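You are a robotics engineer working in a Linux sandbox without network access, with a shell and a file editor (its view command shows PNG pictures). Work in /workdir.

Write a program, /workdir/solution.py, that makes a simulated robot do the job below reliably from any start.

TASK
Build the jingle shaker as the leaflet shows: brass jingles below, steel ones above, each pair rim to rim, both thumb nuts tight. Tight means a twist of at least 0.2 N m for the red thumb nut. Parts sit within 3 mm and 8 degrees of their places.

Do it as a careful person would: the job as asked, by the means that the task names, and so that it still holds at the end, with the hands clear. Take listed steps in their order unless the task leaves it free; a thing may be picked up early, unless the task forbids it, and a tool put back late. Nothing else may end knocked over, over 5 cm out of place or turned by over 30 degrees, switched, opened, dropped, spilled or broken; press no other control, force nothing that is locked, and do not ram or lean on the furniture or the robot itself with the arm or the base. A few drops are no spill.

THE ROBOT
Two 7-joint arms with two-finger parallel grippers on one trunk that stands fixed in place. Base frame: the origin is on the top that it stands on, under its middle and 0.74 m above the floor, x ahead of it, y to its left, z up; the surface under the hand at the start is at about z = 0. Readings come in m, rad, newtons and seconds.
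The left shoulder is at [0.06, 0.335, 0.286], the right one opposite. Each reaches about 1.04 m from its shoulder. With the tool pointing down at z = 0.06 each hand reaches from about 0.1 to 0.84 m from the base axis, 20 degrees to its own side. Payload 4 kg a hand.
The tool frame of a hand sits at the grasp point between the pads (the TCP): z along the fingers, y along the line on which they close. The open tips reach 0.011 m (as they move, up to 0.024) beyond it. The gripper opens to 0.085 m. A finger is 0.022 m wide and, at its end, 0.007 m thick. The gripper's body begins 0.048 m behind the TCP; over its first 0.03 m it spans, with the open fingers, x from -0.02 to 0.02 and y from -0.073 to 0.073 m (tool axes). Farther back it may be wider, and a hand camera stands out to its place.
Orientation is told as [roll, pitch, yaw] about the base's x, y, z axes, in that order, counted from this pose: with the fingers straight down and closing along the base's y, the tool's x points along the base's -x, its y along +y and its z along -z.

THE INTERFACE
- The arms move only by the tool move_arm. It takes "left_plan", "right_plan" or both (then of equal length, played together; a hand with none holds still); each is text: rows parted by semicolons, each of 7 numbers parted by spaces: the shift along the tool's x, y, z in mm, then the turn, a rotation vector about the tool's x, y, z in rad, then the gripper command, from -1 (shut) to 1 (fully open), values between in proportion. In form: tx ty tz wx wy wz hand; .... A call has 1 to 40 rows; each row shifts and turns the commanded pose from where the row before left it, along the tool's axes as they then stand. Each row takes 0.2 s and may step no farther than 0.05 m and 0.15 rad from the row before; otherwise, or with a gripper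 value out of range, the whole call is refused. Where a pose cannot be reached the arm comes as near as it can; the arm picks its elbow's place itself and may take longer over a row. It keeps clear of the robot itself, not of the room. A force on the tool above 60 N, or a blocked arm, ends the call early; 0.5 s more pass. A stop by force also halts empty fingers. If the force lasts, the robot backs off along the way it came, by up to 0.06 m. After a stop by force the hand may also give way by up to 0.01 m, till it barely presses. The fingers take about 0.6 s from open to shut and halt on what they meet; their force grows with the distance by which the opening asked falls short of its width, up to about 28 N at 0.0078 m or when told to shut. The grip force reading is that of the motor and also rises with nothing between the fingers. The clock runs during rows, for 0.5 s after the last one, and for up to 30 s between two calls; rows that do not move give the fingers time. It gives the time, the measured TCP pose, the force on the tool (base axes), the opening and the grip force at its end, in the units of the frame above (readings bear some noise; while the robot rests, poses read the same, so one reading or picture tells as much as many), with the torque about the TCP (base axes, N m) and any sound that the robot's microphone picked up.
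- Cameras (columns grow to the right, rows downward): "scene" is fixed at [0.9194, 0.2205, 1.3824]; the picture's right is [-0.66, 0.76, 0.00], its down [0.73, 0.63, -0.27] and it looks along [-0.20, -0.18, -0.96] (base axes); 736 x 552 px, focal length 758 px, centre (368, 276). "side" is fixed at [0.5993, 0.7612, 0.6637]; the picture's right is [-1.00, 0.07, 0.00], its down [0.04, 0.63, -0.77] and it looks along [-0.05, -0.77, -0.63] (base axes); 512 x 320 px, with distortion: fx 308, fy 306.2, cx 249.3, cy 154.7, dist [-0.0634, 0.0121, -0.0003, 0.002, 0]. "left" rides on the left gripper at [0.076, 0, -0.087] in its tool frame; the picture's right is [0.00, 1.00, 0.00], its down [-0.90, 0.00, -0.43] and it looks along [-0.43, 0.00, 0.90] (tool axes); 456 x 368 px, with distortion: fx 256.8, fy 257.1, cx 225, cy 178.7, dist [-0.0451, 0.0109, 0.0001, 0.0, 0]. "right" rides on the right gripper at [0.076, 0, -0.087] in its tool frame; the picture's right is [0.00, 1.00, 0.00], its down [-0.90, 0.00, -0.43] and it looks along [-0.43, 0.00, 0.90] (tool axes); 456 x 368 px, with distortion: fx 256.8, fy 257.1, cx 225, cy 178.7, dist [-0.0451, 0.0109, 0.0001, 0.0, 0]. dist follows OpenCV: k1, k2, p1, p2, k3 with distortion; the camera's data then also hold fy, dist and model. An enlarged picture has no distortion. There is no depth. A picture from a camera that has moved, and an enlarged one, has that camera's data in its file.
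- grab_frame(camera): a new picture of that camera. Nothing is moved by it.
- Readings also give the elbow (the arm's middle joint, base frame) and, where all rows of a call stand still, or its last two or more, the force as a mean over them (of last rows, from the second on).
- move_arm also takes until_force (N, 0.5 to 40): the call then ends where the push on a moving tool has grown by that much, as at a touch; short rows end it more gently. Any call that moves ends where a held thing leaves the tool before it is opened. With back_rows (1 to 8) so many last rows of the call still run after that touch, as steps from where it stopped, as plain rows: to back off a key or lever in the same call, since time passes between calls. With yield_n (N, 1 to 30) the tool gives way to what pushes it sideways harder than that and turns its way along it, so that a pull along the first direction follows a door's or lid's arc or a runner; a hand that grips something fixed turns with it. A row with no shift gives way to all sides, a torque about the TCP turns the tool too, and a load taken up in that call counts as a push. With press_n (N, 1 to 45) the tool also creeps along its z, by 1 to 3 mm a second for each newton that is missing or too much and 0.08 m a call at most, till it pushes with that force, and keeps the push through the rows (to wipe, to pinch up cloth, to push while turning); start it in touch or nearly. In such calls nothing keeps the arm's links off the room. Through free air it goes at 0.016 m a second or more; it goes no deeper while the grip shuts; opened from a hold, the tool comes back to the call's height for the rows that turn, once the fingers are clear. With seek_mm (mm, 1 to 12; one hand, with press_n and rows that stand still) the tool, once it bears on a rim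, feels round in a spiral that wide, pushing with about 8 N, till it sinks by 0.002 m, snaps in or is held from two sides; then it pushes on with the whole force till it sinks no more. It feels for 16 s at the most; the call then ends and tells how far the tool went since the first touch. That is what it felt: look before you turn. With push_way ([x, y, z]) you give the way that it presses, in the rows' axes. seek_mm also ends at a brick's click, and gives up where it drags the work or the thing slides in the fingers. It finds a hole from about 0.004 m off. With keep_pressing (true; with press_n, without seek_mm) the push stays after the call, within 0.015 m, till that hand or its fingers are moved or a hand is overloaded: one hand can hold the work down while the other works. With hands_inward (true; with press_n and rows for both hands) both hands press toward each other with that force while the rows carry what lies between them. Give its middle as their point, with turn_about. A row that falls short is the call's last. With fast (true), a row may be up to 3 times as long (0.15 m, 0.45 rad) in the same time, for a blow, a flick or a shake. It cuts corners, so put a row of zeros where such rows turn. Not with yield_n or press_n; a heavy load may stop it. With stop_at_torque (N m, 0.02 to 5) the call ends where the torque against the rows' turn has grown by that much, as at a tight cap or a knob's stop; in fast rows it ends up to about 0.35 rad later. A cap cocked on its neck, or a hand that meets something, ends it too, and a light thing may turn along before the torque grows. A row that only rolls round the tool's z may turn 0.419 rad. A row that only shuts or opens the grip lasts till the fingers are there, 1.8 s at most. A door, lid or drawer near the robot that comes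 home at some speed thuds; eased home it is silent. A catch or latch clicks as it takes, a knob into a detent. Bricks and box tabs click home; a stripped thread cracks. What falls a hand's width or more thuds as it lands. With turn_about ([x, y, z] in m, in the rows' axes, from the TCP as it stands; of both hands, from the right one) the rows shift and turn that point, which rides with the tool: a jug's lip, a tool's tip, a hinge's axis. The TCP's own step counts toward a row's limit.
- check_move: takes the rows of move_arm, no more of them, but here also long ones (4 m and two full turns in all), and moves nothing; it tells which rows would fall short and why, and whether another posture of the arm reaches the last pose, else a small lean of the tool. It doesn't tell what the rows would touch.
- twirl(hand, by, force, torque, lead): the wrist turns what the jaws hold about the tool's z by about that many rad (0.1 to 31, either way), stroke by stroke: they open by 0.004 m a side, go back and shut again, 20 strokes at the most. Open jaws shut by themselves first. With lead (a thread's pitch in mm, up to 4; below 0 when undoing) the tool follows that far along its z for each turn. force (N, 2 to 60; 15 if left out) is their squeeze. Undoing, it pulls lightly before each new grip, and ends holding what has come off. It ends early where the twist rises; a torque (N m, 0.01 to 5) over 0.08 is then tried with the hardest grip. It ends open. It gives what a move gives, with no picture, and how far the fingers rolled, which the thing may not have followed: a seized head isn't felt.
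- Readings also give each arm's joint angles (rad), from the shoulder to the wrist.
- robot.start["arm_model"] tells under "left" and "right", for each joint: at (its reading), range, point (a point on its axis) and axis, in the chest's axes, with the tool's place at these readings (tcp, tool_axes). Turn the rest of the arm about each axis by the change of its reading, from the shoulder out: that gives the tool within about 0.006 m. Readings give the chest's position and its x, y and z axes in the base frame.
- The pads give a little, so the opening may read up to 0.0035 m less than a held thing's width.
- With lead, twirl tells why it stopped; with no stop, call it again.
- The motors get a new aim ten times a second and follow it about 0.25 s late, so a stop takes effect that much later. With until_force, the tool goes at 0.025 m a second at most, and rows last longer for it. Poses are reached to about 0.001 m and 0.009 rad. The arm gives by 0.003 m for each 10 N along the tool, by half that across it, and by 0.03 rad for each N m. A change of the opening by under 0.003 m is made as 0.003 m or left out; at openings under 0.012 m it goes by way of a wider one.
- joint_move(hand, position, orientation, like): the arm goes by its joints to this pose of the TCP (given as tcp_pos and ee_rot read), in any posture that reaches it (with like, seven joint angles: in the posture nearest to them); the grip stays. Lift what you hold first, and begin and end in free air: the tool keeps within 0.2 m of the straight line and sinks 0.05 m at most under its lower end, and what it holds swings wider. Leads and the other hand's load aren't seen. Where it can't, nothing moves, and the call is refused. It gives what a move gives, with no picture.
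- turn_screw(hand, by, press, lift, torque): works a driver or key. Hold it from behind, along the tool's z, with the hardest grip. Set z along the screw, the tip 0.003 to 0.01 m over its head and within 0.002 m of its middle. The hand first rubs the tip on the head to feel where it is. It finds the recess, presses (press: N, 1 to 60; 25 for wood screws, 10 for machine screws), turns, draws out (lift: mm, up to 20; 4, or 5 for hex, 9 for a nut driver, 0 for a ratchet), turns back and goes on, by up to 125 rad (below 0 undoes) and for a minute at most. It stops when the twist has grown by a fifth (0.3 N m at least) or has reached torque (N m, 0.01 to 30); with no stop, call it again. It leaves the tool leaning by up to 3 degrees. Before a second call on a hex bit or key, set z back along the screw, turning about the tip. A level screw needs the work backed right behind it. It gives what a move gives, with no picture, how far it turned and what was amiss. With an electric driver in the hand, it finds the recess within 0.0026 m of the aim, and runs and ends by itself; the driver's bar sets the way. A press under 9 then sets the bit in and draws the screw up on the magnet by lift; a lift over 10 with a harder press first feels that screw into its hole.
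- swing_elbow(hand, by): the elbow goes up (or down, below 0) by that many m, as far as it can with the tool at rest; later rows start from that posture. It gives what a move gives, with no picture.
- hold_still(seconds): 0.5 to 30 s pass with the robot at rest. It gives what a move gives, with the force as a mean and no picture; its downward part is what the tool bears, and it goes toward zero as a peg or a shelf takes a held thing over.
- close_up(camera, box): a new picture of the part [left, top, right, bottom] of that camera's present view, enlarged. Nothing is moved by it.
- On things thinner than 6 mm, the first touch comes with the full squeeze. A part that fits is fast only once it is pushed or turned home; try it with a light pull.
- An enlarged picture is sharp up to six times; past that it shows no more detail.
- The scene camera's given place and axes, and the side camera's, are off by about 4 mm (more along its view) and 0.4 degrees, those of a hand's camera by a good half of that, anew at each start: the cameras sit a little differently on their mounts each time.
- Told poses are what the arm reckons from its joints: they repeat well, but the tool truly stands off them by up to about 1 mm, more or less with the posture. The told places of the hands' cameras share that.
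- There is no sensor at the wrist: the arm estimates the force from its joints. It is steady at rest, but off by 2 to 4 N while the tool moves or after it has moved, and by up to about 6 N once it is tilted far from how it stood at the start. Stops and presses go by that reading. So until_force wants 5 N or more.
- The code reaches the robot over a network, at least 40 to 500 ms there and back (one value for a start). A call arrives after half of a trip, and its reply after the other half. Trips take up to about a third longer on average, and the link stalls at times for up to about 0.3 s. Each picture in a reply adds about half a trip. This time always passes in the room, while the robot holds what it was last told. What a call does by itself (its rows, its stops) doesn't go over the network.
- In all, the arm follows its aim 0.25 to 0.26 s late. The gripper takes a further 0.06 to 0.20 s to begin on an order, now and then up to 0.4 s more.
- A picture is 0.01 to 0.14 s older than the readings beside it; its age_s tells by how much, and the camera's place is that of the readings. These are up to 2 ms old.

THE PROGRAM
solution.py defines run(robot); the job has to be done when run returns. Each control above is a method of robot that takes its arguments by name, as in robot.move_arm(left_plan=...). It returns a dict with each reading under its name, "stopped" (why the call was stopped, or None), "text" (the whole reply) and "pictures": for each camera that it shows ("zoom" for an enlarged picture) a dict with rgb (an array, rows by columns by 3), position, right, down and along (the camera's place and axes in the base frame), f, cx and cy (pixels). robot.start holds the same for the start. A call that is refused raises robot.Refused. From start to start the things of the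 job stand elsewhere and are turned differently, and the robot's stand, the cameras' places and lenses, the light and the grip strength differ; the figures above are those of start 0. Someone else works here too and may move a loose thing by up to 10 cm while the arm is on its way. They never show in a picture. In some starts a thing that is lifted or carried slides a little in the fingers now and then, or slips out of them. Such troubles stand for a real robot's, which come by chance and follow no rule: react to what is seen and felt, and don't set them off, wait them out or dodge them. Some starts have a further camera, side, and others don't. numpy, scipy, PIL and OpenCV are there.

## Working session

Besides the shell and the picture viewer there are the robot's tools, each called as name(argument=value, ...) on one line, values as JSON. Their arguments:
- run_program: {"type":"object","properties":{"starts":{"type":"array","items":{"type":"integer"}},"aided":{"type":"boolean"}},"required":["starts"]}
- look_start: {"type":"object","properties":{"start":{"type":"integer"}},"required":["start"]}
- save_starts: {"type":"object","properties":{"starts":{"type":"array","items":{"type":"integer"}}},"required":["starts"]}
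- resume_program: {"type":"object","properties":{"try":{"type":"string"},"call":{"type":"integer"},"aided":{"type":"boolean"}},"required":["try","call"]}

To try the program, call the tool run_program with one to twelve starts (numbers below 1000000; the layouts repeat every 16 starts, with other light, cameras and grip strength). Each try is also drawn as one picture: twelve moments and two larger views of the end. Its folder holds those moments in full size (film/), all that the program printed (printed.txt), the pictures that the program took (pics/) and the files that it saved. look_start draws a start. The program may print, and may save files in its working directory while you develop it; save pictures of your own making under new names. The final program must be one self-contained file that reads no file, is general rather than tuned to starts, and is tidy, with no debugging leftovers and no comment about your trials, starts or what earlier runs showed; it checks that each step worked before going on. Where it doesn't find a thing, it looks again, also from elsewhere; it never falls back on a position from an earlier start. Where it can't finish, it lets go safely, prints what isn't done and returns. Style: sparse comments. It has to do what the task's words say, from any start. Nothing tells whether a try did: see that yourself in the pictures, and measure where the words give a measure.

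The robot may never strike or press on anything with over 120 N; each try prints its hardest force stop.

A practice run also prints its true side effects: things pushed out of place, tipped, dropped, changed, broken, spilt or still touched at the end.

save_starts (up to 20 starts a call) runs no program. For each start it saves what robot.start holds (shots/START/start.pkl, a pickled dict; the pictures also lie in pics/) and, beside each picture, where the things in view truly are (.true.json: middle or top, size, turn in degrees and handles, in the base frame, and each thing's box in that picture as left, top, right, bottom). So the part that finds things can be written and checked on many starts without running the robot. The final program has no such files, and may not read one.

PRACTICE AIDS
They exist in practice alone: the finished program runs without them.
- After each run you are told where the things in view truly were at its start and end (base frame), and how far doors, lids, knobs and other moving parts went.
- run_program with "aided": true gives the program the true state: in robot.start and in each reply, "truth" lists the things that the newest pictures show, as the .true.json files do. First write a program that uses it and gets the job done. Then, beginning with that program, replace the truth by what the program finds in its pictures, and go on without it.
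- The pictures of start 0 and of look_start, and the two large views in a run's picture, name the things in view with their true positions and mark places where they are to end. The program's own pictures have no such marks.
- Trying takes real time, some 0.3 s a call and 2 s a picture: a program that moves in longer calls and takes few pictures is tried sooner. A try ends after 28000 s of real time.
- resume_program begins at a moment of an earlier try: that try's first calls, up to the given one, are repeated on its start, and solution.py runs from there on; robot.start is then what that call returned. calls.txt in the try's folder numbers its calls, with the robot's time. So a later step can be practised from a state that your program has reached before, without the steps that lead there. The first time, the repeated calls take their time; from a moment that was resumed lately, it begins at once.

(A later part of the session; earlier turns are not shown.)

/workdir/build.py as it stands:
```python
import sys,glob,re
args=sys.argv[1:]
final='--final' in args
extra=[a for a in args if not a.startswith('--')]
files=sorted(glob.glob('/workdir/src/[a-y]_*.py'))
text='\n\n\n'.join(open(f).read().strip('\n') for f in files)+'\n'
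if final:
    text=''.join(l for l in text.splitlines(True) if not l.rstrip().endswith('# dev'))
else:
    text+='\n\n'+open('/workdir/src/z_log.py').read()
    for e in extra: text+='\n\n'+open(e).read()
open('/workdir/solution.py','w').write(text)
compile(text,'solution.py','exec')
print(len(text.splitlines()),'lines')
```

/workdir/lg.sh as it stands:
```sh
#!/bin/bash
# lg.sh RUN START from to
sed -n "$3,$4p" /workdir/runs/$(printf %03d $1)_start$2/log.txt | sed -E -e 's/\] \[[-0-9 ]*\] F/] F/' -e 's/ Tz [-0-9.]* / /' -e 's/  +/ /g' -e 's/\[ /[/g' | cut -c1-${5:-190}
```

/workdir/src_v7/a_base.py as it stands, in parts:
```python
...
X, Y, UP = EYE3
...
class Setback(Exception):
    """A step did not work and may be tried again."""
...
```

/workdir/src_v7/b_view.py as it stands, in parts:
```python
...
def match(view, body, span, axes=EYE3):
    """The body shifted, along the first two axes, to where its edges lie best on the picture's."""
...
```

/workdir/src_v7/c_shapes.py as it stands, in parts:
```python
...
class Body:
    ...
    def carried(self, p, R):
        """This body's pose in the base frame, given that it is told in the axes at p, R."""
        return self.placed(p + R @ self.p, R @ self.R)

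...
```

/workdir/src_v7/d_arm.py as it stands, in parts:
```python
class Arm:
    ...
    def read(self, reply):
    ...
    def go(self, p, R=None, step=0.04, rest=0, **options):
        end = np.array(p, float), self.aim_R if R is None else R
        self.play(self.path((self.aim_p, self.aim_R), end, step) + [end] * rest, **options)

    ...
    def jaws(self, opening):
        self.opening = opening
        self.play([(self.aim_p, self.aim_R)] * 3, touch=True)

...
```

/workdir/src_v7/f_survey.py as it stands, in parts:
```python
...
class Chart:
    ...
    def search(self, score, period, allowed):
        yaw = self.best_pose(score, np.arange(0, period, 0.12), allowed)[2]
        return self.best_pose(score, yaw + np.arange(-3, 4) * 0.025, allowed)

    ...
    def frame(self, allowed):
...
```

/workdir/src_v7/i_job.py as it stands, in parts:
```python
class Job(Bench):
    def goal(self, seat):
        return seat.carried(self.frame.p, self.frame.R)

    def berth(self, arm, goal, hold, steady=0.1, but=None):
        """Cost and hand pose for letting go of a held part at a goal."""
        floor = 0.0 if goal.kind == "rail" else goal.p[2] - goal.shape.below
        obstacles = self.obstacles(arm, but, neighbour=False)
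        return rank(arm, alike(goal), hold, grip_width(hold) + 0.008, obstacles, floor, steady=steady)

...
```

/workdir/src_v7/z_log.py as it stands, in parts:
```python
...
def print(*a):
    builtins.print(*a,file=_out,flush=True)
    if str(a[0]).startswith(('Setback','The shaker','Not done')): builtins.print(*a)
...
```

```bash
cd /workdir && cp -r src src_v7 && cat > exp_drop.py <<'EOF'
_old_build=Job.build
def _build(self):
    seed=int(abs(sum(self.robot.start['left_tcp_pos'])+3*sum(self.robot.start['right_tcp_pos']))*1e4)+SEED
    rng=np.random.default_rng(seed); old=Job.thread; done=set()
    def thread(self,arm,seat,nudge):
        n=len(self.stack)
        if n not in done:
            done.add(n)
            if rng.random()<{'rail':1.0,'nut':0.5}.get(seat.kind,0.15):
                _,p,R=self.berth(arm,self.goal(seat),arm.held,steady=5.0)
                top=np.r_[p[:2],arm.aim_p[2]]; u=rng.random()
                q=arm.aim_p+(top-arm.aim_p)*min(0.3+1.3*u,1)
                if u>0.54: q=q+np.r_[rng.normal(0,0.0015,2),-0.008*rng.random()]
                arm.go(q,R,0.02)
                print('NOTE DROP',seat.kind,np.round((arm.held.carried(arm.p,arm.R).p-self.goal(seat).p)@self.frame.R*1000,1))
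                held,arm.held=arm.held,None
                arm.jaws(arm.width+0.008); arm.go(arm.aim_p+0.02*UP); arm.jaws(0.0); arm.held=held
                raise Setback('dropped on purpose')
        return old(self,arm,seat,nudge)
    Job.thread=thread; Job.tighten=lambda *a:None
    _old_build(self)
Job.build=_build
SEED=0
EOF
python build.py exp_drop.py
```

```text
1902 lines
```

run_program(starts=[0,1,2,3,4,5,6,7,8,10])

```text
start 0: the program ran to its end; ended at 1347 s after 861 calls; force stops 0; side effects: none; picture: runs/028_start0/film.png
truly, at the start (base frame, m): shaker frame middle [0.533, -0.049, 0.051], turned -34.0 degrees; brass jingle middle [0.696, -0.418, 0.025], turned -178.0 degrees; brass jingle middle [0.693, -0.342, 0.025], turned -178.0 degrees; brass jingle middle [0.69, -0.266, 0.025], turned -178.0 degrees; brass jingle middle [0.62, -0.421, 0.021], turned -178.0 degrees; brass jingle middle [0.617, -0.345, 0.021], turned -178.0 degrees; brass jingle middle [0.614, -0.269, 0.021], turned -178.0 degrees; shaker spacer middle [0.548, 0.11, 0.013], turned 4.0 degrees; shaker spacer middle [0.622, 0.264, 0.022], turned -173.0 degrees; yellow shaker rail middle [0.506, 0.308, 0.026], turned -173.0 degrees; steel jingle middle [0.544, -0.424, 0.025], turned -178.0 degrees; steel jingle middle [0.541, -0.348, 0.025], turned -178.0 degrees; steel jingle middle [0.538, -0.272, 0.025], turned -178.0 degrees; steel jingle middle [0.468, -0.427, 0.021], turned -178.0 degrees; steel jingle middle [0.465, -0.351, 0.021], turned -178.0 degrees; steel jingle middle [0.462, -0.275, 0.021], turned -178.0 degrees
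truly, at the end (base frame, m): shaker frame middle [0.534, -0.049, 0.051], turned -34.0 degrees; brass jingle middle [0.544, -0.055, 0.021], turned 180.0 degrees; brass jingle middle [0.498, -0.024, 0.021], turned -179.0 degrees; brass jingle middle [0.451, 0.006, 0.021], turned 179.0 degrees; brass jingle middle [0.543, -0.055, 0.026], turned -180.0 degrees; brass jingle middle [0.497, -0.025, 0.026], turned -172.0 degrees; brass jingle middle [0.452, 0.007, 0.026], turned -174.0 degrees; shaker spacer middle [0.407, 0.036, 0.031], turned 0.0 degrees; shaker spacer middle [0.622, 0.264, 0.022], turned -173.0 degrees; yellow shaker rail middle [0.438, -0.038, 0.005], turned 148.0 degrees; steel jingle middle [0.45, 0.007, 0.037], turned 171.0 degrees; steel jingle middle [0.45, 0.007, 0.034], turned 177.0 degrees; steel jingle middle [0.45, 0.006, 0.032], turned 178.0 degrees; steel jingle middle [0.45, 0.006, 0.04], turned 107.0 degrees; steel jingle middle [0.465, -0.351, 0.021], turned -178.0 degrees; steel jingle middle [0.45, 0.006, 0.043], turned -126.0 degrees
Setback: dropped on purpose
Setback: the cup is not in its place
Setback: the cup is not in its place
Setback: the cup is not in its place
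Setback: the cup is not in its place
Setback: the cup is not in its place
Setback: the cup is not in its place
Setback: the cup is not in its place
Not done. Parts not put on: steel cup, steel cup, steel cup, steel dome, steel dome, steel dome, black spacer, black spacer, green rail, red nut, red nut. Nuts not tight: 2.

start 1: the program ran to its end; ended at 1571 s after 856 calls; force stops 0; side effects: none; picture: runs/028_start1/film.png
truly, at the start (base frame, m): shaker frame middle [0.494, -0.003, 0.051], turned -160.0 degrees; brass jingle middle [0.649, -0.476, 0.025], turned 172.0 degrees; brass jingle middle [0.66, -0.401, 0.025], turned 172.0 degrees; brass jingle middle [0.671, -0.326, 0.025], turned 172.0 degrees; brass jingle middle [0.574, -0.465, 0.021], turned 172.0 degrees; brass jingle middle [0.585, -0.39, 0.021], turned 172.0 degrees; brass jingle middle [0.596, -0.315, 0.021], turned 172.0 degrees; shaker spacer middle [0.604, 0.183, 0.022], turned 101.0 degrees; shaker spacer middle [0.667, 0.229, 0.022], turned 72.0 degrees; yellow shaker rail middle [0.512, 0.291, 0.026], turned -179.0 degrees; steel jingle middle [0.499, -0.455, 0.025], turned 172.0 degrees; steel jingle middle [0.51, -0.379, 0.025], turned 172.0 degrees; steel jingle middle [0.521, -0.304, 0.025], turned 172.0 degrees; steel jingle middle [0.424, -0.444, 0.021], turned 172.0 degrees; steel jingle middle [0.434, -0.369, 0.021], turned 172.0 degrees; steel jingle middle [0.445, -0.293, 0.021], turned 172.0 degrees
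truly, at the end (base frame, m): shaker frame middle [0.494, -0.004, 0.051], turned -161.0 degrees; brass jingle middle [0.484, -0.008, 0.021], turned 178.0 degrees; brass jingle middle [0.536, 0.01, 0.021], turned 175.0 degrees; brass jingle middle [0.589, 0.029, 0.021], turned 175.0 degrees; brass jingle middle [0.484, -0.007, 0.026], turned 178.0 degrees; brass jingle middle [0.537, 0.01, 0.026], turned 177.0 degrees; brass jingle middle [0.589, 0.029, 0.026], turned 178.0 degrees; shaker spacer middle [0.434, -0.025, 0.031], turned 105.0 degrees; shaker spacer middle [0.638, 0.047, 0.067], turned 77.0 degrees; yellow shaker rail middle [0.536, 0.011, 0.049], turned -161.0 degrees; steel jingle middle [0.484, -0.008, 0.057], turned 177.0 degrees; steel jingle middle [0.536, 0.012, 0.057], turned 178.0 degrees; steel jingle middle [0.588, 0.029, 0.057], turned -180.0 degrees; steel jingle middle [0.483, -0.008, 0.062], turned 178.0 degrees; steel jingle middle [0.537, 0.011, 0.062], turned 171.0 degrees; steel jingle middle [0.589, 0.03, 0.062], turned -164.0 degrees
Setback: dropped on purpose
Setback: dropped on purpose
Setback: dropped on purpose
Setback: stopped in row 5 (left hand): the held thing left the tool; the commanded pose is now the measured one
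The shaker is built and both nuts are tight.

start 2: the program ran to its end; ended at 1494 s after 791 calls; force stops 0; side effects: none; picture: runs/028_start2/film.png
truly, at the start (base frame, m): shaker frame middle [0.488, -0.049, 0.051], turned 93.0 degrees; brass jingle middle [0.669, -0.439, 0.025], turned 179.0 degrees; brass jingle middle [0.67, -0.363, 0.025], turned 179.0 degrees; brass jingle middle [0.67, -0.287, 0.025], turned 179.0 degrees; brass jingle middle [0.593, -0.438, 0.021], turned 179.0 degrees; brass jingle middle [0.594, -0.362, 0.021], turned 179.0 degrees; brass jingle middle [0.594, -0.286, 0.021], turned 179.0 degrees; shaker spacer middle [0.648, 0.065, 0.013], turned 114.0 degrees; shaker spacer middle [0.7, 0.336, 0.01], turned 97.0 degrees; yellow shaker rail middle [0.521, 0.293, 0.026], turned -176.0 degrees; steel jingle middle [0.517, -0.437, 0.025], turned 179.0 degrees; steel jingle middle [0.518, -0.361, 0.025], turned 179.0 degrees; steel jingle middle [0.518, -0.285, 0.025], turned 179.0 degrees; steel jingle middle [0.441, -0.436, 0.021], turned 179.0 degrees; steel jingle middle [0.442, -0.36, 0.021], turned 179.0 degrees; steel jingle middle [0.442, -0.284, 0.021], turned 179.0 degrees
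truly, at the end (base frame, m): shaker frame middle [0.488, -0.05, 0.051], turned 93.0 degrees; brass jingle middle [0.488, -0.039, 0.021], turned -132.0 degrees; brass jingle middle [0.491, -0.096, 0.021], turned 137.0 degrees; brass jingle middle [0.495, -0.152, 0.021], turned 154.0 degrees; brass jingle middle [0.488, -0.039, 0.026], turned 144.0 degrees; brass jingle middle [0.492, -0.095, 0.026], turned 152.0 degrees; brass jingle middle [0.495, -0.151, 0.026], turned 154.0 degrees; shaker spacer middle [0.497, -0.203, 0.031], turned 104.0 degrees; shaker spacer middle [0.7, 0.336, 0.01], turned 97.0 degrees; yellow shaker rail middle [0.491, -0.096, 0.049], turned 93.0 degrees; steel jingle middle [0.488, -0.04, 0.057], turned 151.0 degrees; steel jingle middle [0.49, -0.095, 0.057], turned 137.0 degrees; steel jingle middle [0.494, -0.152, 0.057], turned 153.0 degrees; steel jingle middle [0.533, -0.037, 0.003], turned 163.0 degrees; steel jingle middle [0.49, -0.094, 0.062], turned -178.0 degrees; steel jingle middle [0.493, -0.152, 0.062], turned 153.0 degrees
Setback: dropped on purpose
Setback: dropped on purpose
Setback: dropped on purpose
Setback: the fingers slid over the dome
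Setback: the fingers slid over the dome
Setback: the fingers slid over the dome
Setback: the fingers slid over the dome
Setback: the left arm did not get where it was sent
Setback: the fingers slid over the dome
Not done. Parts not put on: steel dome, black spacer, black spacer, green rail, red nut, red nut. Nuts not tight: 2.

start 3: the program ran to its end; ended at 1259 s after 831 calls; force stops 0; side effects: none; picture: runs/028_start3/film.png
truly, at the start (base frame, m): shaker frame middle [0.456, -0.059, 0.051], turned 171.0 degrees; brass jingle middle [0.569, -0.421, 0.025], turned 171.0 degrees; brass jingle middle [0.581, -0.346, 0.025], turned 171.0 degrees; brass jingle middle [0.594, -0.271, 0.025], turned 171.0 degrees; brass jingle middle [0.494, -0.409, 0.021], turned 171.0 degrees; brass jingle middle [0.506, -0.334, 0.021], turned 171.0 degrees; brass jingle middle [0.519, -0.259, 0.021], turned 171.0 degrees; shaker spacer middle [0.588, 0.114, 0.013], turned -113.0 degrees; shaker spacer middle [0.655, 0.215, 0.022], turned -39.0 degrees; yellow shaker rail middle [0.529, 0.305, 0.026], turned 175.0 degrees; steel jingle middle [0.419, -0.396, 0.025], turned 171.0 degrees; steel jingle middle [0.431, -0.321, 0.025], turned 171.0 degrees; steel jingle middle [0.444, -0.246, 0.025], turned 171.0 degrees; steel jingle middle [0.344, -0.384, 0.021], turned 171.0 degrees; steel jingle middle [0.356, -0.309, 0.021], turned 171.0 degrees; steel jingle middle [0.369, -0.234, 0.021], turned 171.0 degrees
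truly, at the end (base frame, m): shaker frame middle [0.457, -0.059, 0.051], turned 172.0 degrees; brass jingle middle [0.446, -0.058, 0.021], turned 176.0 degrees; brass jingle middle [0.502, -0.065, 0.021], turned 177.0 degrees; brass jingle middle [0.557, -0.073, 0.021], turned 144.0 degrees; brass jingle middle [0.446, -0.058, 0.026], turned 176.0 degrees; brass jingle middle [0.502, -0.066, 0.026], turned 177.0 degrees; brass jingle middle [0.557, -0.074, 0.026], turned 176.0 degrees; shaker spacer middle [0.395, -0.05, 0.031], turned -123.0 degrees; shaker spacer middle [0.395, -0.051, 0.067], turned -44.0 degrees; yellow shaker rail middle [0.501, -0.065, 0.049], turned 172.0 degrees; steel jingle middle [0.446, -0.056, 0.057], turned 176.0 degrees; steel jingle middle [0.502, -0.064, 0.057], turned 177.0 degrees; steel jingle middle [0.556, -0.073, 0.057], turned 164.0 degrees; steel jingle middle [0.446, -0.057, 0.062], turned 176.0 degrees; steel jingle middle [0.502, -0.065, 0.062], turned 176.0 degrees; steel jingle middle [0.557, -0.072, 0.062], turned 178.0 degrees
Setback: stopped in row 6 (right hand): the held thing left the tool; the commanded pose is now the measured one
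Setback: dropped on purpose
Setback: dropped on purpose
Setback: dropped on purpose
Setback: dropped on purpose
The shaker is built and both nuts are tight.

start 4: the program ran to its end; ended at 2985 s after 1525 calls; force stops 0; side effects: sh spacer on the floor; picture: runs/028_start4/film.png
truly, at the start (base frame, m): shaker frame middle [0.56, -0.084, 0.051], turned 3.0 degrees; brass jingle middle [0.673, -0.472, 0.025], turned 172.0 degrees; brass jingle middle [0.683, -0.396, 0.025], turned 172.0 degrees; brass jingle middle [0.694, -0.321, 0.025], turned 172.0 degrees; brass jingle middle [0.598, -0.461, 0.021], turned 172.0 degrees; brass jingle middle [0.608, -0.386, 0.021], turned 172.0 degrees; brass jingle middle [0.618, -0.311, 0.021], turned 172.0 degrees; shaker spacer middle [0.634, 0.039, 0.013], turned 140.0 degrees; shaker spacer middle [0.695, 0.193, 0.022], turned 97.0 degrees; yellow shaker rail middle [0.541, 0.29, 0.026], turned -179.0 degrees; steel jingle middle [0.523, -0.451, 0.025], turned 172.0 degrees; steel jingle middle [0.533, -0.376, 0.025], turned 172.0 degrees; steel jingle middle [0.543, -0.3, 0.025], turned 172.0 degrees; steel jingle middle [0.447, -0.441, 0.021], turned 172.0 degrees; steel jingle middle [0.458, -0.365, 0.021], turned 172.0 degrees; steel jingle middle [0.468, -0.29, 0.021], turned 172.0 degrees
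truly, at the end (base frame, m): shaker frame middle [0.56, -0.084, 0.051], turned 3.0 degrees; brass jingle middle [0.572, -0.084, 0.021], turned 176.0 degrees; brass jingle middle [0.516, -0.088, 0.021], turned 174.0 degrees; brass jingle middle [0.46, -0.091, 0.021], turned 174.0 degrees; brass jingle middle [0.572, -0.083, 0.026], turned 177.0 degrees; brass jingle middle [0.515, -0.087, 0.026], turned 173.0 degrees; brass jingle middle [0.459, -0.091, 0.026], turned 176.0 degrees; shaker spacer middle [0.407, -0.094, 0.031], turned 143.0 degrees; shaker spacer middle [1.206, 0.131, -0.73], turned 49.0 degrees; yellow shaker rail middle [0.516, -0.087, 0.049], turned -177.0 degrees; steel jingle middle [0.572, -0.083, 0.057], turned 176.0 degrees; steel jingle middle [0.516, -0.087, 0.057], turned 174.0 degrees; steel jingle middle [0.46, -0.089, 0.057], turned 175.0 degrees; steel jingle middle [0.571, -0.084, 0.062], turned -180.0 degrees; steel jingle middle [0.515, -0.087, 0.062], turned 176.0 degrees; steel jingle middle [0.459, -0.089, 0.062], turned 175.0 degrees
Setback: dropped on purpose
Setback: stopped in row 5 (left hand): the held thing left the tool; the commanded pose is now the measured one
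Setback: the spacer is not where it was
Setback: dropped on purpose
Setback: dropped on purpose
Setback: dropped on purpose
Setback: the spacer is not where it was
Setback: the left arm did not get where it was sent
Setback: no black spacer is to be found
Setback: the left arm did not get where it was sent
Setback: no black spacer is to be found
Setback: the spacer cannot be reached
Setback: no black spacer is to be found
Setback: no black spacer is to be found
Not done. Parts not put on: black spacer, green rail, red nut, red nut. Nuts not tight: 2.

start 5: the program ran to its end; ended at 1037 s after 756 calls; force stops 0; side effects: none; picture: runs/028_start5/film.png
truly, at the start (base frame, m): shaker frame middle [0.477, -0.148, 0.051], turned -175.0 degrees; brass jingle middle [0.641, -0.471, 0.025], turned 172.0 degrees; brass jingle middle [0.651, -0.395, 0.025], turned 172.0 degrees; brass jingle middle [0.662, -0.32, 0.025], turned 172.0 degrees; brass jingle middle [0.566, -0.46, 0.021], turned 172.0 degrees; brass jingle middle [0.576, -0.385, 0.021], turned 172.0 degrees; brass jingle middle [0.587, -0.31, 0.021], turned 172.0 degrees; shaker spacer middle [0.555, 0.161, 0.022], turned -62.0 degrees; shaker spacer middle [0.66, 0.231, 0.022], turned 179.0 degrees; yellow shaker rail middle [0.55, 0.289, 0.026], turned 179.0 degrees; steel jingle middle [0.49, -0.45, 0.025], turned 172.0 degrees; steel jingle middle [0.501, -0.374, 0.025], turned 172.0 degrees; steel jingle middle [0.511, -0.299, 0.025], turned 172.0 degrees; steel jingle middle [0.415, -0.439, 0.021], turned 172.0 degrees; steel jingle middle [0.426, -0.364, 0.021], turned 172.0 degrees; steel jingle middle [0.436, -0.289, 0.021], turned 172.0 degrees
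truly, at the end (base frame, m): shaker frame middle [0.478, -0.148, 0.051], turned -175.0 degrees; brass jingle middle [0.467, -0.15, 0.021], turned 179.0 degrees; brass jingle middle [0.522, -0.144, 0.021], turned 176.0 degrees; brass jingle middle [0.578, -0.139, 0.021], turned 176.0 degrees; brass jingle middle [0.467, -0.15, 0.026], turned 138.0 degrees; brass jingle middle [0.523, -0.144, 0.026], turned 176.0 degrees; brass jingle middle [0.578, -0.137, 0.026], turned 176.0 degrees; shaker spacer middle [0.415, -0.154, 0.031], turned -72.0 degrees; shaker spacer middle [0.66, 0.231, 0.022], turned 179.0 degrees; yellow shaker rail middle [0.518, -0.097, 0.005], turned -175.0 degrees; steel jingle middle [0.579, -0.139, 0.037], turned -154.0 degrees; steel jingle middle [0.579, -0.139, 0.035], turned -171.0 degrees; steel jingle middle [0.579, -0.139, 0.032], turned 172.0 degrees; steel jingle middle [0.415, -0.439, 0.021], turned 172.0 degrees; steel jingle middle [0.426, -0.364, 0.021], turned 172.0 degrees; steel jingle middle [0.436, -0.289, 0.021], turned 172.0 degrees
Setback: dropped on purpose
Setback: dropped on purpose
Setback: the cup is not in its place
Setback: the cup is not in its place
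Setback: the cup is not in its place
Setback: the cup is not in its place
Setback: the cup is not in its place
Setback: the cup is not in its place
Setback: the cup is not in its place
Not done. Parts not put on: steel cup, steel cup, steel cup, steel dome, steel dome, steel dome, black spacer, black spacer, green rail, red nut, red nut. Nuts not tight: 2.

start 6: the program ran to its end; ended at 1583 s after 1033 calls; force stops 0; side effects: none; picture: runs/028_start6/film.png
truly, at the start (base frame, m): shaker frame middle [0.458, -0.062, 0.051], turned 32.0 degrees; brass jingle middle [0.581, -0.511, 0.025], turned 174.0 degrees; brass jingle middle [0.59, -0.435, 0.025], turned 174.0 degrees; brass jingle middle [0.598, -0.36, 0.025], turned 174.0 degrees; brass jingle middle [0.506, -0.503, 0.021], turned 174.0 degrees; brass jingle middle [0.514, -0.427, 0.021], turned 174.0 degrees; brass jingle middle [0.522, -0.351, 0.021], turned 174.0 degrees; shaker spacer middle [0.617, 0.078, 0.013], turned -168.0 degrees; shaker spacer middle [0.631, 0.174, 0.022], turned 176.0 degrees; yellow shaker rail middle [0.525, 0.238, 0.026], turned 176.0 degrees; steel jingle middle [0.43, -0.494, 0.025], turned 174.0 degrees; steel jingle middle [0.438, -0.419, 0.025], turned 174.0 degrees; steel jingle middle [0.447, -0.343, 0.025], turned 174.0 degrees; steel jingle middle [0.355, -0.486, 0.021], turned 174.0 degrees; steel jingle middle [0.363, -0.41, 0.021], turned 174.0 degrees; steel jingle middle [0.371, -0.335, 0.021], turned 174.0 degrees
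truly, at the end (base frame, m): shaker frame middle [0.458, -0.063, 0.051], turned 32.0 degrees; brass jingle middle [0.372, -0.116, 0.026], turned 69.0 degrees; brass jingle middle [0.421, -0.088, 0.021], turned 173.0 degrees; brass jingle middle [0.372, -0.117, 0.021], turned 174.0 degrees; brass jingle middle [0.468, -0.058, 0.021], turned -113.0 degrees; brass jingle middle [0.467, -0.058, 0.026], turned 177.0 degrees; brass jingle middle [0.421, -0.088, 0.026], turned 172.0 degrees; shaker spacer middle [0.512, -0.03, 0.031], turned -166.0 degrees; shaker spacer middle [0.512, -0.03, 0.067], turned 177.0 degrees; yellow shaker rail middle [0.419, -0.087, 0.049], turned -148.0 degrees; steel jingle middle [0.467, -0.058, 0.057], turned -169.0 degrees; steel jingle middle [0.42, -0.087, 0.057], turned 176.0 degrees; steel jingle middle [0.373, -0.117, 0.057], turned -172.0 degrees; steel jingle middle [0.467, -0.057, 0.062], turned 176.0 degrees; steel jingle middle [0.42, -0.087, 0.062], turned 178.0 degrees; steel jingle middle [0.372, -0.117, 0.062], turned 174.0 degrees
Setback: dropped on purpose
Setback: dropped on purpose
Setback: dropped on purpose
Setback: dropped on purpose
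Setback: dropped on purpose
Setback: dropped on purpose
The shaker is built and both nuts are tight.

start 7: the program ran to its end; ended at 1317 s after 596 calls; force stops 0; side effects: none; picture: runs/028_start7/film.png
truly, at the start (base frame, m): shaker frame middle [0.504, -0.055, 0.051], turned -70.0 degrees; brass jingle middle [0.63, -0.496, 0.025], turned 167.0 degrees; brass jingle middle [0.647, -0.422, 0.025], turned 167.0 degrees; brass jingle middle [0.663, -0.348, 0.025], turned 167.0 degrees; brass jingle middle [0.556, -0.48, 0.021], turned 167.0 degrees; brass jingle middle [0.572, -0.405, 0.021], turned 167.0 degrees; brass jingle middle [0.589, -0.331, 0.021], turned 167.0 degrees; shaker spacer middle [0.509, 0.177, 0.022], turned 103.0 degrees; shaker spacer middle [0.687, 0.243, 0.013], turned 45.0 degrees; yellow shaker rail middle [0.517, 0.287, 0.026], turned -178.0 degrees; steel jingle middle [0.482, -0.463, 0.025], turned 167.0 degrees; steel jingle middle [0.498, -0.389, 0.025], turned 167.0 degrees; steel jingle middle [0.515, -0.314, 0.025], turned 167.0 degrees; steel jingle middle [0.407, -0.446, 0.021], turned 167.0 degrees; steel jingle middle [0.424, -0.372, 0.021], turned 167.0 degrees; steel jingle middle [0.441, -0.298, 0.021], turned 167.0 degrees
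truly, at the end (base frame, m): shaker frame middle [0.501, -0.058, 0.051], turned -69.0 degrees; brass jingle middle [0.505, -0.068, 0.021], turned 159.0 degrees; brass jingle middle [0.484, -0.015, 0.021], turned 143.0 degrees; brass jingle middle [0.465, 0.036, 0.021], turned 145.0 degrees; brass jingle middle [0.505, -0.068, 0.026], turned -177.0 degrees; brass jingle middle [0.486, -0.015, 0.026], turned 159.0 degrees; brass jingle middle [0.465, 0.037, 0.026], turned 163.0 degrees; shaker spacer middle [0.524, -0.116, 0.031], turned 95.0 degrees; shaker spacer middle [0.687, 0.243, 0.013], turned 45.0 degrees; yellow shaker rail middle [0.505, 0.043, 0.01], turned 111.0 degrees; steel jingle middle [0.482, -0.463, 0.025], turned 167.0 degrees; steel jingle middle [0.498, -0.389, 0.025], turned 167.0 degrees; steel jingle middle [0.515, -0.314, 0.025], turned 167.0 degrees; steel jingle middle [0.407, -0.446, 0.021], turned 167.0 degrees; steel jingle middle [0.424, -0.372, 0.021], turned 167.0 degrees; steel jingle middle [0.441, -0.298, 0.021], turned 167.0 degrees
Setback: dropped on purpose
Setback: stopped in row 3 (left hand): the held thing left the tool; the commanded pose is now the measured one
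Setback: the fingers slid over the dome
Setback: the spacer is not where it was
Setback: dropped on purpose
Setback: the fingers met something beside the rail
Setback: the fingers met something beside the rail
Setback: the fingers met something beside the rail
Setback: the fingers met something beside the rail
Setback: the fingers met something beside the rail
Setback: the fingers did not close on the rail
Not done. Parts not put on: yellow rail, steel cup, steel cup, steel cup, steel dome, steel dome, steel dome, black spacer, black spacer, green rail, red nut, red nut. Nuts not tight: 2.

start 8: the program ran to its end; ended at 606 s after 359 calls; force stops 0; side effects: none; picture: runs/028_start8/film.png
truly, at the start (base frame, m): shaker frame middle [0.534, -0.028, 0.051], turned -15.0 degrees; brass jingle middle [0.706, -0.35, 0.025], turned -178.0 degrees; brass jingle middle [0.703, -0.274, 0.025], turned -178.0 degrees; brass jingle middle [0.7, -0.198, 0.025], turned -178.0 degrees; brass jingle middle [0.63, -0.353, 0.021], turned -178.0 degrees; brass jingle middle [0.627, -0.277, 0.021], turned -178.0 degrees; brass jingle middle [0.624, -0.201, 0.021], turned -178.0 degrees; shaker spacer middle [0.526, 0.184, 0.01], turned -174.0 degrees; shaker spacer middle [0.628, 0.286, 0.022], turned -175.0 degrees; yellow shaker rail middle [0.514, 0.334, 0.026], turned -175.0 degrees; steel jingle middle [0.554, -0.356, 0.025], turned -178.0 degrees; steel jingle middle [0.551, -0.28, 0.025], turned -178.0 degrees; steel jingle middle [0.548, -0.204, 0.025], turned -178.0 degrees; steel jingle middle [0.478, -0.359, 0.021], turned -178.0 degrees; steel jingle middle [0.475, -0.283, 0.021], turned -178.0 degrees; steel jingle middle [0.472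, -0.207, 0.021], turned -178.0 degrees
truly, at the end (base frame, m): shaker frame middle [0.518, -0.038, 0.051], turned -14.0 degrees; brass jingle middle [0.474, -0.027, 0.026], turned -162.0 degrees; brass jingle middle [0.474, -0.026, 0.021], turned 20.0 degrees; brass jingle middle [0.419, -0.013, 0.021], turned 179.0 degrees; brass jingle middle [0.63, -0.353, 0.021], turned -178.0 degrees; brass jingle middle [0.627, -0.277, 0.021], turned -178.0 degrees; brass jingle middle [0.624, -0.201, 0.021], turned -178.0 degrees; shaker spacer middle [0.526, 0.184, 0.01], turned -174.0 degrees; shaker spacer middle [0.628, 0.286, 0.022], turned -175.0 degrees; yellow shaker rail middle [0.514, 0.334, 0.026], turned -175.0 degrees; steel jingle middle [0.554, -0.356, 0.025], turned -178.0 degrees; steel jingle middle [0.551, -0.28, 0.025], turned -178.0 degrees; steel jingle middle [0.548, -0.204, 0.025], turned -178.0 degrees; steel jingle middle [0.478, -0.359, 0.021], turned -178.0 degrees; steel jingle middle [0.475, -0.283, 0.021], turned -178.0 degrees; steel jingle middle [0.472, -0.207, 0.021], turned -178.0 degrees
Setback: dropped on purpose
Setback: the fingers did not close on the dome
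Setback: the fingers did not close on the dome
Setback: stopped in row 3 (left hand): the held thing left the tool; the commanded pose is now the measured one
Setback: the fingers did not close on the dome
Setback: the cup is not in its place
Setback: the cup is not in its place
Not done. Parts not put on: brass cup, brass cup, brass dome, brass dome, brass dome, black spacer, black spacer, yellow rail, steel cup, steel cup, steel cup, steel dome, steel dome, steel dome, black spacer, black spacer, green rail, red nut, red nut. Nuts not tight: 2.

start 10: the program ran to its end; ended at 1730 s after 903 calls; force stops 0; side effects: none; picture: runs/028_start10/film.png
truly, at the start (base frame, m): shaker frame middle [0.434, 0.04, 0.051], turned -147.0 degrees; brass jingle middle [0.828, -0.12, 0.025], turned -128.0 degrees; brass jingle middle [0.769, -0.073, 0.025], turned -128.0 degrees; brass jingle middle [0.709, -0.026, 0.025], turned -128.0 degrees; brass jingle middle [0.781, -0.18, 0.021], turned -128.0 degrees; brass jingle middle [0.722, -0.133, 0.021], turned -128.0 degrees; brass jingle middle [0.662, -0.085, 0.021], turned -128.0 degrees; shaker spacer middle [0.391, 0.225, 0.013], turned 28.0 degrees; shaker spacer middle [0.372, 0.276, 0.022], turned 89.0 degrees; yellow shaker rail middle [0.213, 0.247, 0.026], turned -131.0 degrees; steel jingle middle [0.734, -0.239, 0.025], turned -128.0 degrees; steel jingle middle [0.675, -0.192, 0.025], turned -128.0 degrees; steel jingle middle [0.615, -0.145, 0.025], turned -128.0 degrees; steel jingle middle [0.687, -0.299, 0.021], turned -128.0 degrees; steel jingle middle [0.628, -0.252, 0.021], turned -128.0 degrees; steel jingle middle [0.568, -0.205, 0.021], turned -128.0 degrees
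truly, at the end (base frame, m): shaker frame middle [0.434, 0.04, 0.051], turned -147.0 degrees; brass jingle middle [0.472, 0.065, 0.021], turned -140.0 degrees; brass jingle middle [0.425, 0.034, 0.026], turned 54.0 degrees; brass jingle middle [0.519, 0.095, 0.021], turned -125.0 degrees; brass jingle middle [0.472, 0.065, 0.026], turned -128.0 degrees; brass jingle middle [0.519, 0.095, 0.026], turned -127.0 degrees; brass jingle middle [0.425, 0.033, 0.021], turned 12.0 degrees; shaker spacer middle [0.382, 0.005, 0.031], turned 32.0 degrees; shaker spacer middle [0.372, 0.276, 0.022], turned 89.0 degrees; yellow shaker rail middle [0.401, 0.163, 0.01], turned -159.0 degrees; steel jingle middle [0.518, 0.095, 0.037], turned -108.0 degrees; steel jingle middle [0.519, 0.095, 0.035], turned -118.0 degrees; steel jingle middle [0.519, 0.095, 0.032], turned -127.0 degrees; steel jingle middle [0.687, -0.299, 0.021], turned -128.0 degrees; steel jingle middle [0.627, -0.252, 0.021], turned -128.0 degrees; steel jingle middle [0.568, -0.205, 0.021], turned -128.0 degrees
Setback: dropped on purpose
Setback: stopped in row 4 (right hand): the held thing left the tool; the commanded pose is now the measured one
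Setback: dropped on purpose
Setback: the cup is not in its place
Setback: the cup is not in its place
Setback: the cup is not in its place
Setback: the cup is not in its place
Setback: the cup is not in its place
Setback: the cup is not in its place
Setback: the cup is not in its place
Not done. Parts not put on: steel cup, steel cup, steel cup, steel dome, steel dome, steel dome, black spacer, black spacer, green rail, red nut, red nut. Nuts not tight: 2.
```

```bash
cd /workdir; for s in 0 5 10; do grep -n -A14 "DROP rail" runs/028_start$s/log.txt | grep -E "DROP|FIT|loose|SEAT" | sed -E 's/  +/ /g' | cut -c1-150; done; echo; for k in cup dome spacer rail nut; do echo $k $(grep -h -B0 "FIT seat #[0-9]* $k" runs/025*/log.txt | awk '{print $7}' | sort -g | head -14 | tr '\n' ' '); done
cat > /tmp/slips.py <<'EOF'
import glob,re
for d in sorted(glob.glob('runs/02*_start*'))+sorted(glob.glob('runs/01[5-9]*_start*')):
    try: L=open(d+'/log.txt').read().split('\n')
    except: continue
    for i,l in enumerate(L):
        if 'left the tool' in l and l.startswith('Setback'):
            prev=[x for x in L[max(0,i-30):i] if 'FIT' in x][-1].split()
            k=max(j for j in range(i) if 'FIT' in L[j])
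            n=sum(1 for x in L[k:i] if re.match(r'\s+[lr] ',x))
            print(d[5:],prev[1],prev[4] if prev[1]=='before' else prev[3],n,re.search(r'\[[^]]*\]',L[i-1]).group(0))
EOF
python /tmp/slips.py
```

```text
398:NOTE DROP rail [-38.8 -32.2 108.9]
408-loose yellow 0.97 (0.443 -0.038); green 0.97 (0.495 0.377); steel 0.83 (0.543 -0.428); steel 0.83 (0.540 -0.350); steel 0.82 (0.538 -0.275); steel
470:NOTE DROP rail [ 2.5 -1.8 118.2]
481-loose yellow 0.93 (0.523 -0.098); green 0.99 (0.548 0.360); steel 0.84 (0.488 -0.450); steel 0.84 (0.510 -0.300); steel 0.83 (0.438 -0.288); steel
605:NOTE DROP rail [ 8.2 -7.9 120.2]
615-loose yellow 0.96 (0.403 0.160); green 0.99 (0.155 0.290); steel 0.94 (0.613 -0.143); steel 0.93 (0.673 -0.190); steel 0.92 (0.568 -0.205); steel 

cup
dome
spacer
rail
nut
022_start20 before cup 5 [ 0.5034 -0.1103  0.1399]
022_start27 before spacer 5 [ 0.588  -0.0729  0.1591]
022_start8 before cup 5 [ 0.5312 -0.1425  0.1382]
022_start8 before nut 5 [0.6013 0.0733 0.15  ]
024_start0 before dome 6 [ 0.5863 -0.3079  0.0328]
024_start0 before dome 7 [ 0.583  -0.3052  0.0335]
024_start0 before spacer 5 [0.5198 0.1014 0.1544]
024_start0 before rail 4 [0.5061 0.3087 0.0658]
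024_start0 before cup 5 [0.4676 0.0566 0.0873]
024_start1 before dome 6 [ 0.5819 -0.0251  0.0248]
024_start1 before dome 6 [ 0.5828 -0.025   0.0267]
024_start2 before rail 5 [0.5152 0.3379 0.0703]
024_start24 before spacer 6 [0.4521 0.1353 0.155 ]
024_start3 before spacer 5 [0.6486 0.211  0.1547]
024_start36 before spacer 8 [0.5813 0.0946 0.1523]
024_start36 before rail 7 [ 0.5569 -0.0384  0.1757]
025_start100 before rail 5 [0.5405 0.3588 0.0697]
025_start111 bolt frame 2 [ 0.5566 -0.052   0.1482]
025_start90 before dome 6 [ 0.595  -0.0187  0.1426]
025_start90 before dome 6 [ 0.6054 -0.024   0.1414]
025_start96 before cup 6 [ 0.5388 -0.3574  0.1397]
025_start96 before spacer 5 [0.6212 0.2631 0.1537]
028_start1 before nut 6 [0.428  0.1094 0.1456]
028_start10 before dome 7 [0.3175 0.1027 0.0289]
028_start3 before cup 6 [ 0.5296 -0.0762  0.1383]
028_start4 before spacer 5 [0.6925 0.1927 0.1531]
028_start7 before dome 8 [ 0.4509 -0.0744  0.0243]
028_start8 before dome 3 [ 0.4673 -0.0153  0.0494]
```

```bash
cd /workdir && for s in 0 5 10; do grep -n -A30 "DROP rail" runs/028_start$s/log.txt | grep -E "FIT s" | sed -E 's/  +/ /g' | cut -c1-150; done; echo; for k in cup dome spacer rail nut; do echo $k $(cat runs/02[25]*/log.txt | grep "FIT seat #[0-9]* $k" | awk '{print $7}' | sort -g | head -24 | tr '\n' ' '); done
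```

```text
413- FIT sight_frame #103 frame None score 0.79 [497.1 -25. -0. ] d [ 0.3 -0.3 -0. ] tilt 0.0 yaw -33.65
414- FIT seat #104 rail yellow score 0.48 [496.8 -23.6 55.2] d [-0.6 1.1 1.2] tilt 3.9 yaw -33.59
487- FIT sight_frame #119 frame None score 0.72 [ 522. -143.5 0. ] d [-0. -0.3 0. ] tilt 0.0 yaw -174.32
488- FIT seat #120 rail yellow score 0.46 [ 520.6 -142.7 53.7] d [-1.5 0.5 -0.3] tilt 3.5 yaw -174.48
492- FIT sight_frame #121 frame None score 0.79 [ 522. -143.1 -0. ] d [-0. 0.4 -0. ] tilt 0.0 yaw -174.41
493- FIT seat #122 rail yellow score 0.46 [ 520.9 -143.5 53.8] d [-1.1 -0.2 -0.1] tilt 2.6 yaw -174.34
620- FIT sight_frame #144 frame None score 0.84 [470.3 64.6 -0. ] d [ 0.2 -0. -0. ] tilt 0.0 yaw -146.66
621- FIT seat #145 rail yellow score 0.57 [469.5 63.5 56.2] d [-0.7 -1.1 2.2] tilt 0.8 yaw -146.51

cup 0.77 0.79 0.80 0.80 0.80 0.80 0.81 0.81 0.81 0.81 0.81 0.81 0.81 0.82 0.82 0.82 0.82 0.82 0.82 0.82 0.82 0.82 0.82 0.82
dome 0.61 0.62 0.63 0.63 0.63 0.64 0.64 0.64 0.64 0.66 0.66 0.66 0.67 0.67 0.67 0.67 0.67 0.67 0.68 0.68 0.68 0.68 0.68 0.69
spacer 0.79 0.81 0.81 0.82 0.82 0.82 0.82 0.82 0.82 0.82 0.82 0.83 0.83 0.83 0.83 0.83 0.83 0.83 0.83 0.83 0.83 0.83 0.83 0.83
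rail 0.50 0.73 0.74 0.75 0.77 0.78 0.80 0.80 0.80 0.80 0.81 0.81 0.81 0.81 0.82 0.82 0.82 0.82 0.82 0.83 0.83 0.83 0.84 0.85
nut 0.88 0.88 0.90 0.90 0.90 0.90 0.91 0.92 0.92 0.92 0.92 0.92 0.92 0.92 0.93 0.93 0.93 0.93 0.93 0.93 0.94 0.94 0.94 0.94
```

```bash
cd /workdir && n=$(grep -n "DROP dome" runs/028_start2/log.txt | tail -1 | cut -d: -f1); ./lg.sh 28 2 $n 2000 140 | grep -E "DROP|FIT|way|relay|Setback|loose" | head -70
```

```text
NOTE DROP dome [0.5 -4.7 58.2]
Setback: dropped on purpose
loose green 0.95 (0.515 0.362); steel 0.73 (0.538 -0.035); black 0.89 (0.568 0.242); black 0.79 (0.710 0.327); black 0.59 (0.368 0.230); bla
 FIT sight_frame #171 frame None score 0.78 [490.9 -95. -0. ] d [-0.2 0.4 -0. ] tilt 0.0 yaw 93.17
 FIT seat #172 dome steel score 0.69 [488.4 -39.4 60. ] d [0.6 -0.3 0. ] tilt 0.5 
 FIT rival #- cup None score 0.90 [488.3 -39.4 59.9] d [0.5 -0.4 -4.9] tilt 0.4 
 FIT sight_frame #173 frame None score 0.75 [491. -95.3 -0. ] d [0.1 -0.3 -0. ] tilt 0.0 yaw 93.08
 FIT seat #174 dome steel score 0.68 [488.2 -39.3 60.1] d [0.2 0.1 0.1] tilt 0.1 
 FIT rival #- cup None score 0.87 [488.2 -39.4 60. ] d [0.2 0. -4.8] tilt 0.1 
 FIT inspect #175 dome steel score 0.33 [506.8 -77. 83.9] d [17.3 -7.8 28.2] tilt 61.8 
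 FIT inspect #176 dome steel score 0.43 [520.2 -126.3 74.7] d [26.2 -3.6 19.4] tilt 48.2 
 FIT inspect #177 dome steel score 0.37 [504.2 -9.4 69.4] d [16.7 0.8 14.1] tilt 47.6 
 FIT inspect #178 dome steel score 0.31 [513.5 -175.5 75.4] d [17.3 5.5 19.5] tilt 68.8 
 FIT inspect #179 dome steel score 0.89 [533.4 -33.3 1.6] d [-4.1 1.7 -16.3] tilt 0.2 
way 13.2068 left [-0.0105 0. 0.021 ] 2.8416
relay 13.2114 0.7172 left [-0.0105 0. 0.021 ] 2.8416 [0.65 0.065 0.0006] [0. -0. 1.]
 FIT before pick #180 dome steel score 0.83 [532.2 -34.3 1.3] d [-1.2 -1. -0.3] tilt 0.1 
Setback: the fingers slid over the dome
loose green 0.95 (0.515 0.362); steel 0.72 (0.538 -0.035); black 0.89 (0.568 0.242); black 0.79 (0.710 0.327); black 0.62 (0.368 0.230); bla
 FIT inspect #182 dome steel score 0.88 [533.2 -34.1 1.8] d [-4.3 0.9 -16.1] tilt 0.2 
way 17.3865 left [-0.0105 0. 0.021 ] 2.8416
relay 17.3911 0.7172 left [-0.0105 0. 0.021 ] 2.8416 [0.65 0.065 0.0006] [0. -0. 1.]
 FIT before pick #183 dome steel score 0.86 [531.9 -34.8 1.3] d [-1.3 -0.7 -0.5] tilt 0.1 
Setback: the fingers slid over the dome
loose green 0.95 (0.515 0.362); steel 0.72 (0.538 -0.035); black 0.89 (0.568 0.242); black 0.79 (0.710 0.327); black 0.62 (0.368 0.230); bla
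 FIT inspect #185 dome steel score 0.89 [533. -34.5 2. ] d [-4.4 0.5 -15.9] tilt 0.3 
way 21.5051 left [-0.0105 0. 0.021 ] 2.8416
relay 21.5091 0.7166 left [-0.0105 0. 0.021 ] 2.8416 [0.65 0.0625 0.0006] [0. -0. 1.]
 FIT before pick #186 dome steel score 0.80 [532. -35.4 1.3] d [-1.1 -0.9 -0.6] tilt 0.1 
Setback: the fingers slid over the dome
loose green 0.95 (0.515 0.362); steel 0.72 (0.538 -0.038); black 0.89 (0.568 0.242); black 0.79 (0.710 0.327); black 0.62 (0.368 0.230); bla
 FIT inspect #188 dome steel score 0.88 [533.6 -35.7 1.7] d [-3.9 1.8 -16.2] tilt 0.3 
way 24.8982 left [-0.0105 0. 0.021 ] 2.8416
relay 24.9012 0.7156 left [-0.0105 0. 0.021 ] 2.8416 [0.6525 0.0575 0.0006] [0. -0. 1.]
 FIT before pick #189 dome steel score 0.86 [532.3 -36.6 1.6] d [-1.3 -0.9 -0.2] tilt 0.1 
Setback: the fingers slid over the dome
loose green 0.95 (0.515 0.362); steel 0.73 (0.538 -0.038); black 0.89 (0.568 0.242); black 0.79 (0.710 0.327); black 0.62 (0.368 0.230); bla
 FIT inspect #191 dome steel score 0.89 [533.4 -36.2 1.8] d [-4.1 1.3 -16.1] tilt 0.3 
way 25.698 left [-0.0105 0. 0.021 ] 2.7616
relay 25.6302 0.7229 left [-0.0105 0. 0.021 ] 2.7616 [0.6275 -0.01 0.0006] [0. -0. 1.]
 FIT before pick #192 dome steel score 0.75 [532. -37.1 1.6] d [-1.5 -0.9 -0.2] tilt 0.7 
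Setback: the left arm did not get where it was sent
loose green 0.95 (0.515 0.362); steel 0.73 (0.538 -0.038); black 0.89 (0.568 0.242); black 0.79 (0.710 0.327); black 0.62 (0.368 0.230); bla
 FIT inspect #194 dome steel score 0.89 [533.4 -36. 1.8] d [-4.1 1.5 -16.1] tilt 0.2 
way 29.0716 left [-0.0105 0. 0.021 ] 2.8416
relay 29.0746 0.7156 left [-0.0105 0. 0.021 ] 2.8416 [0.6525 0.0575 0.0006] [0. -0. 1.]
 FIT before pick #195 dome steel score 0.85 [532.2 -37.1 1.6] d [-1.2 -1.1 -0.1] tilt 0.2 
Setback: the fingers slid over the dome
```

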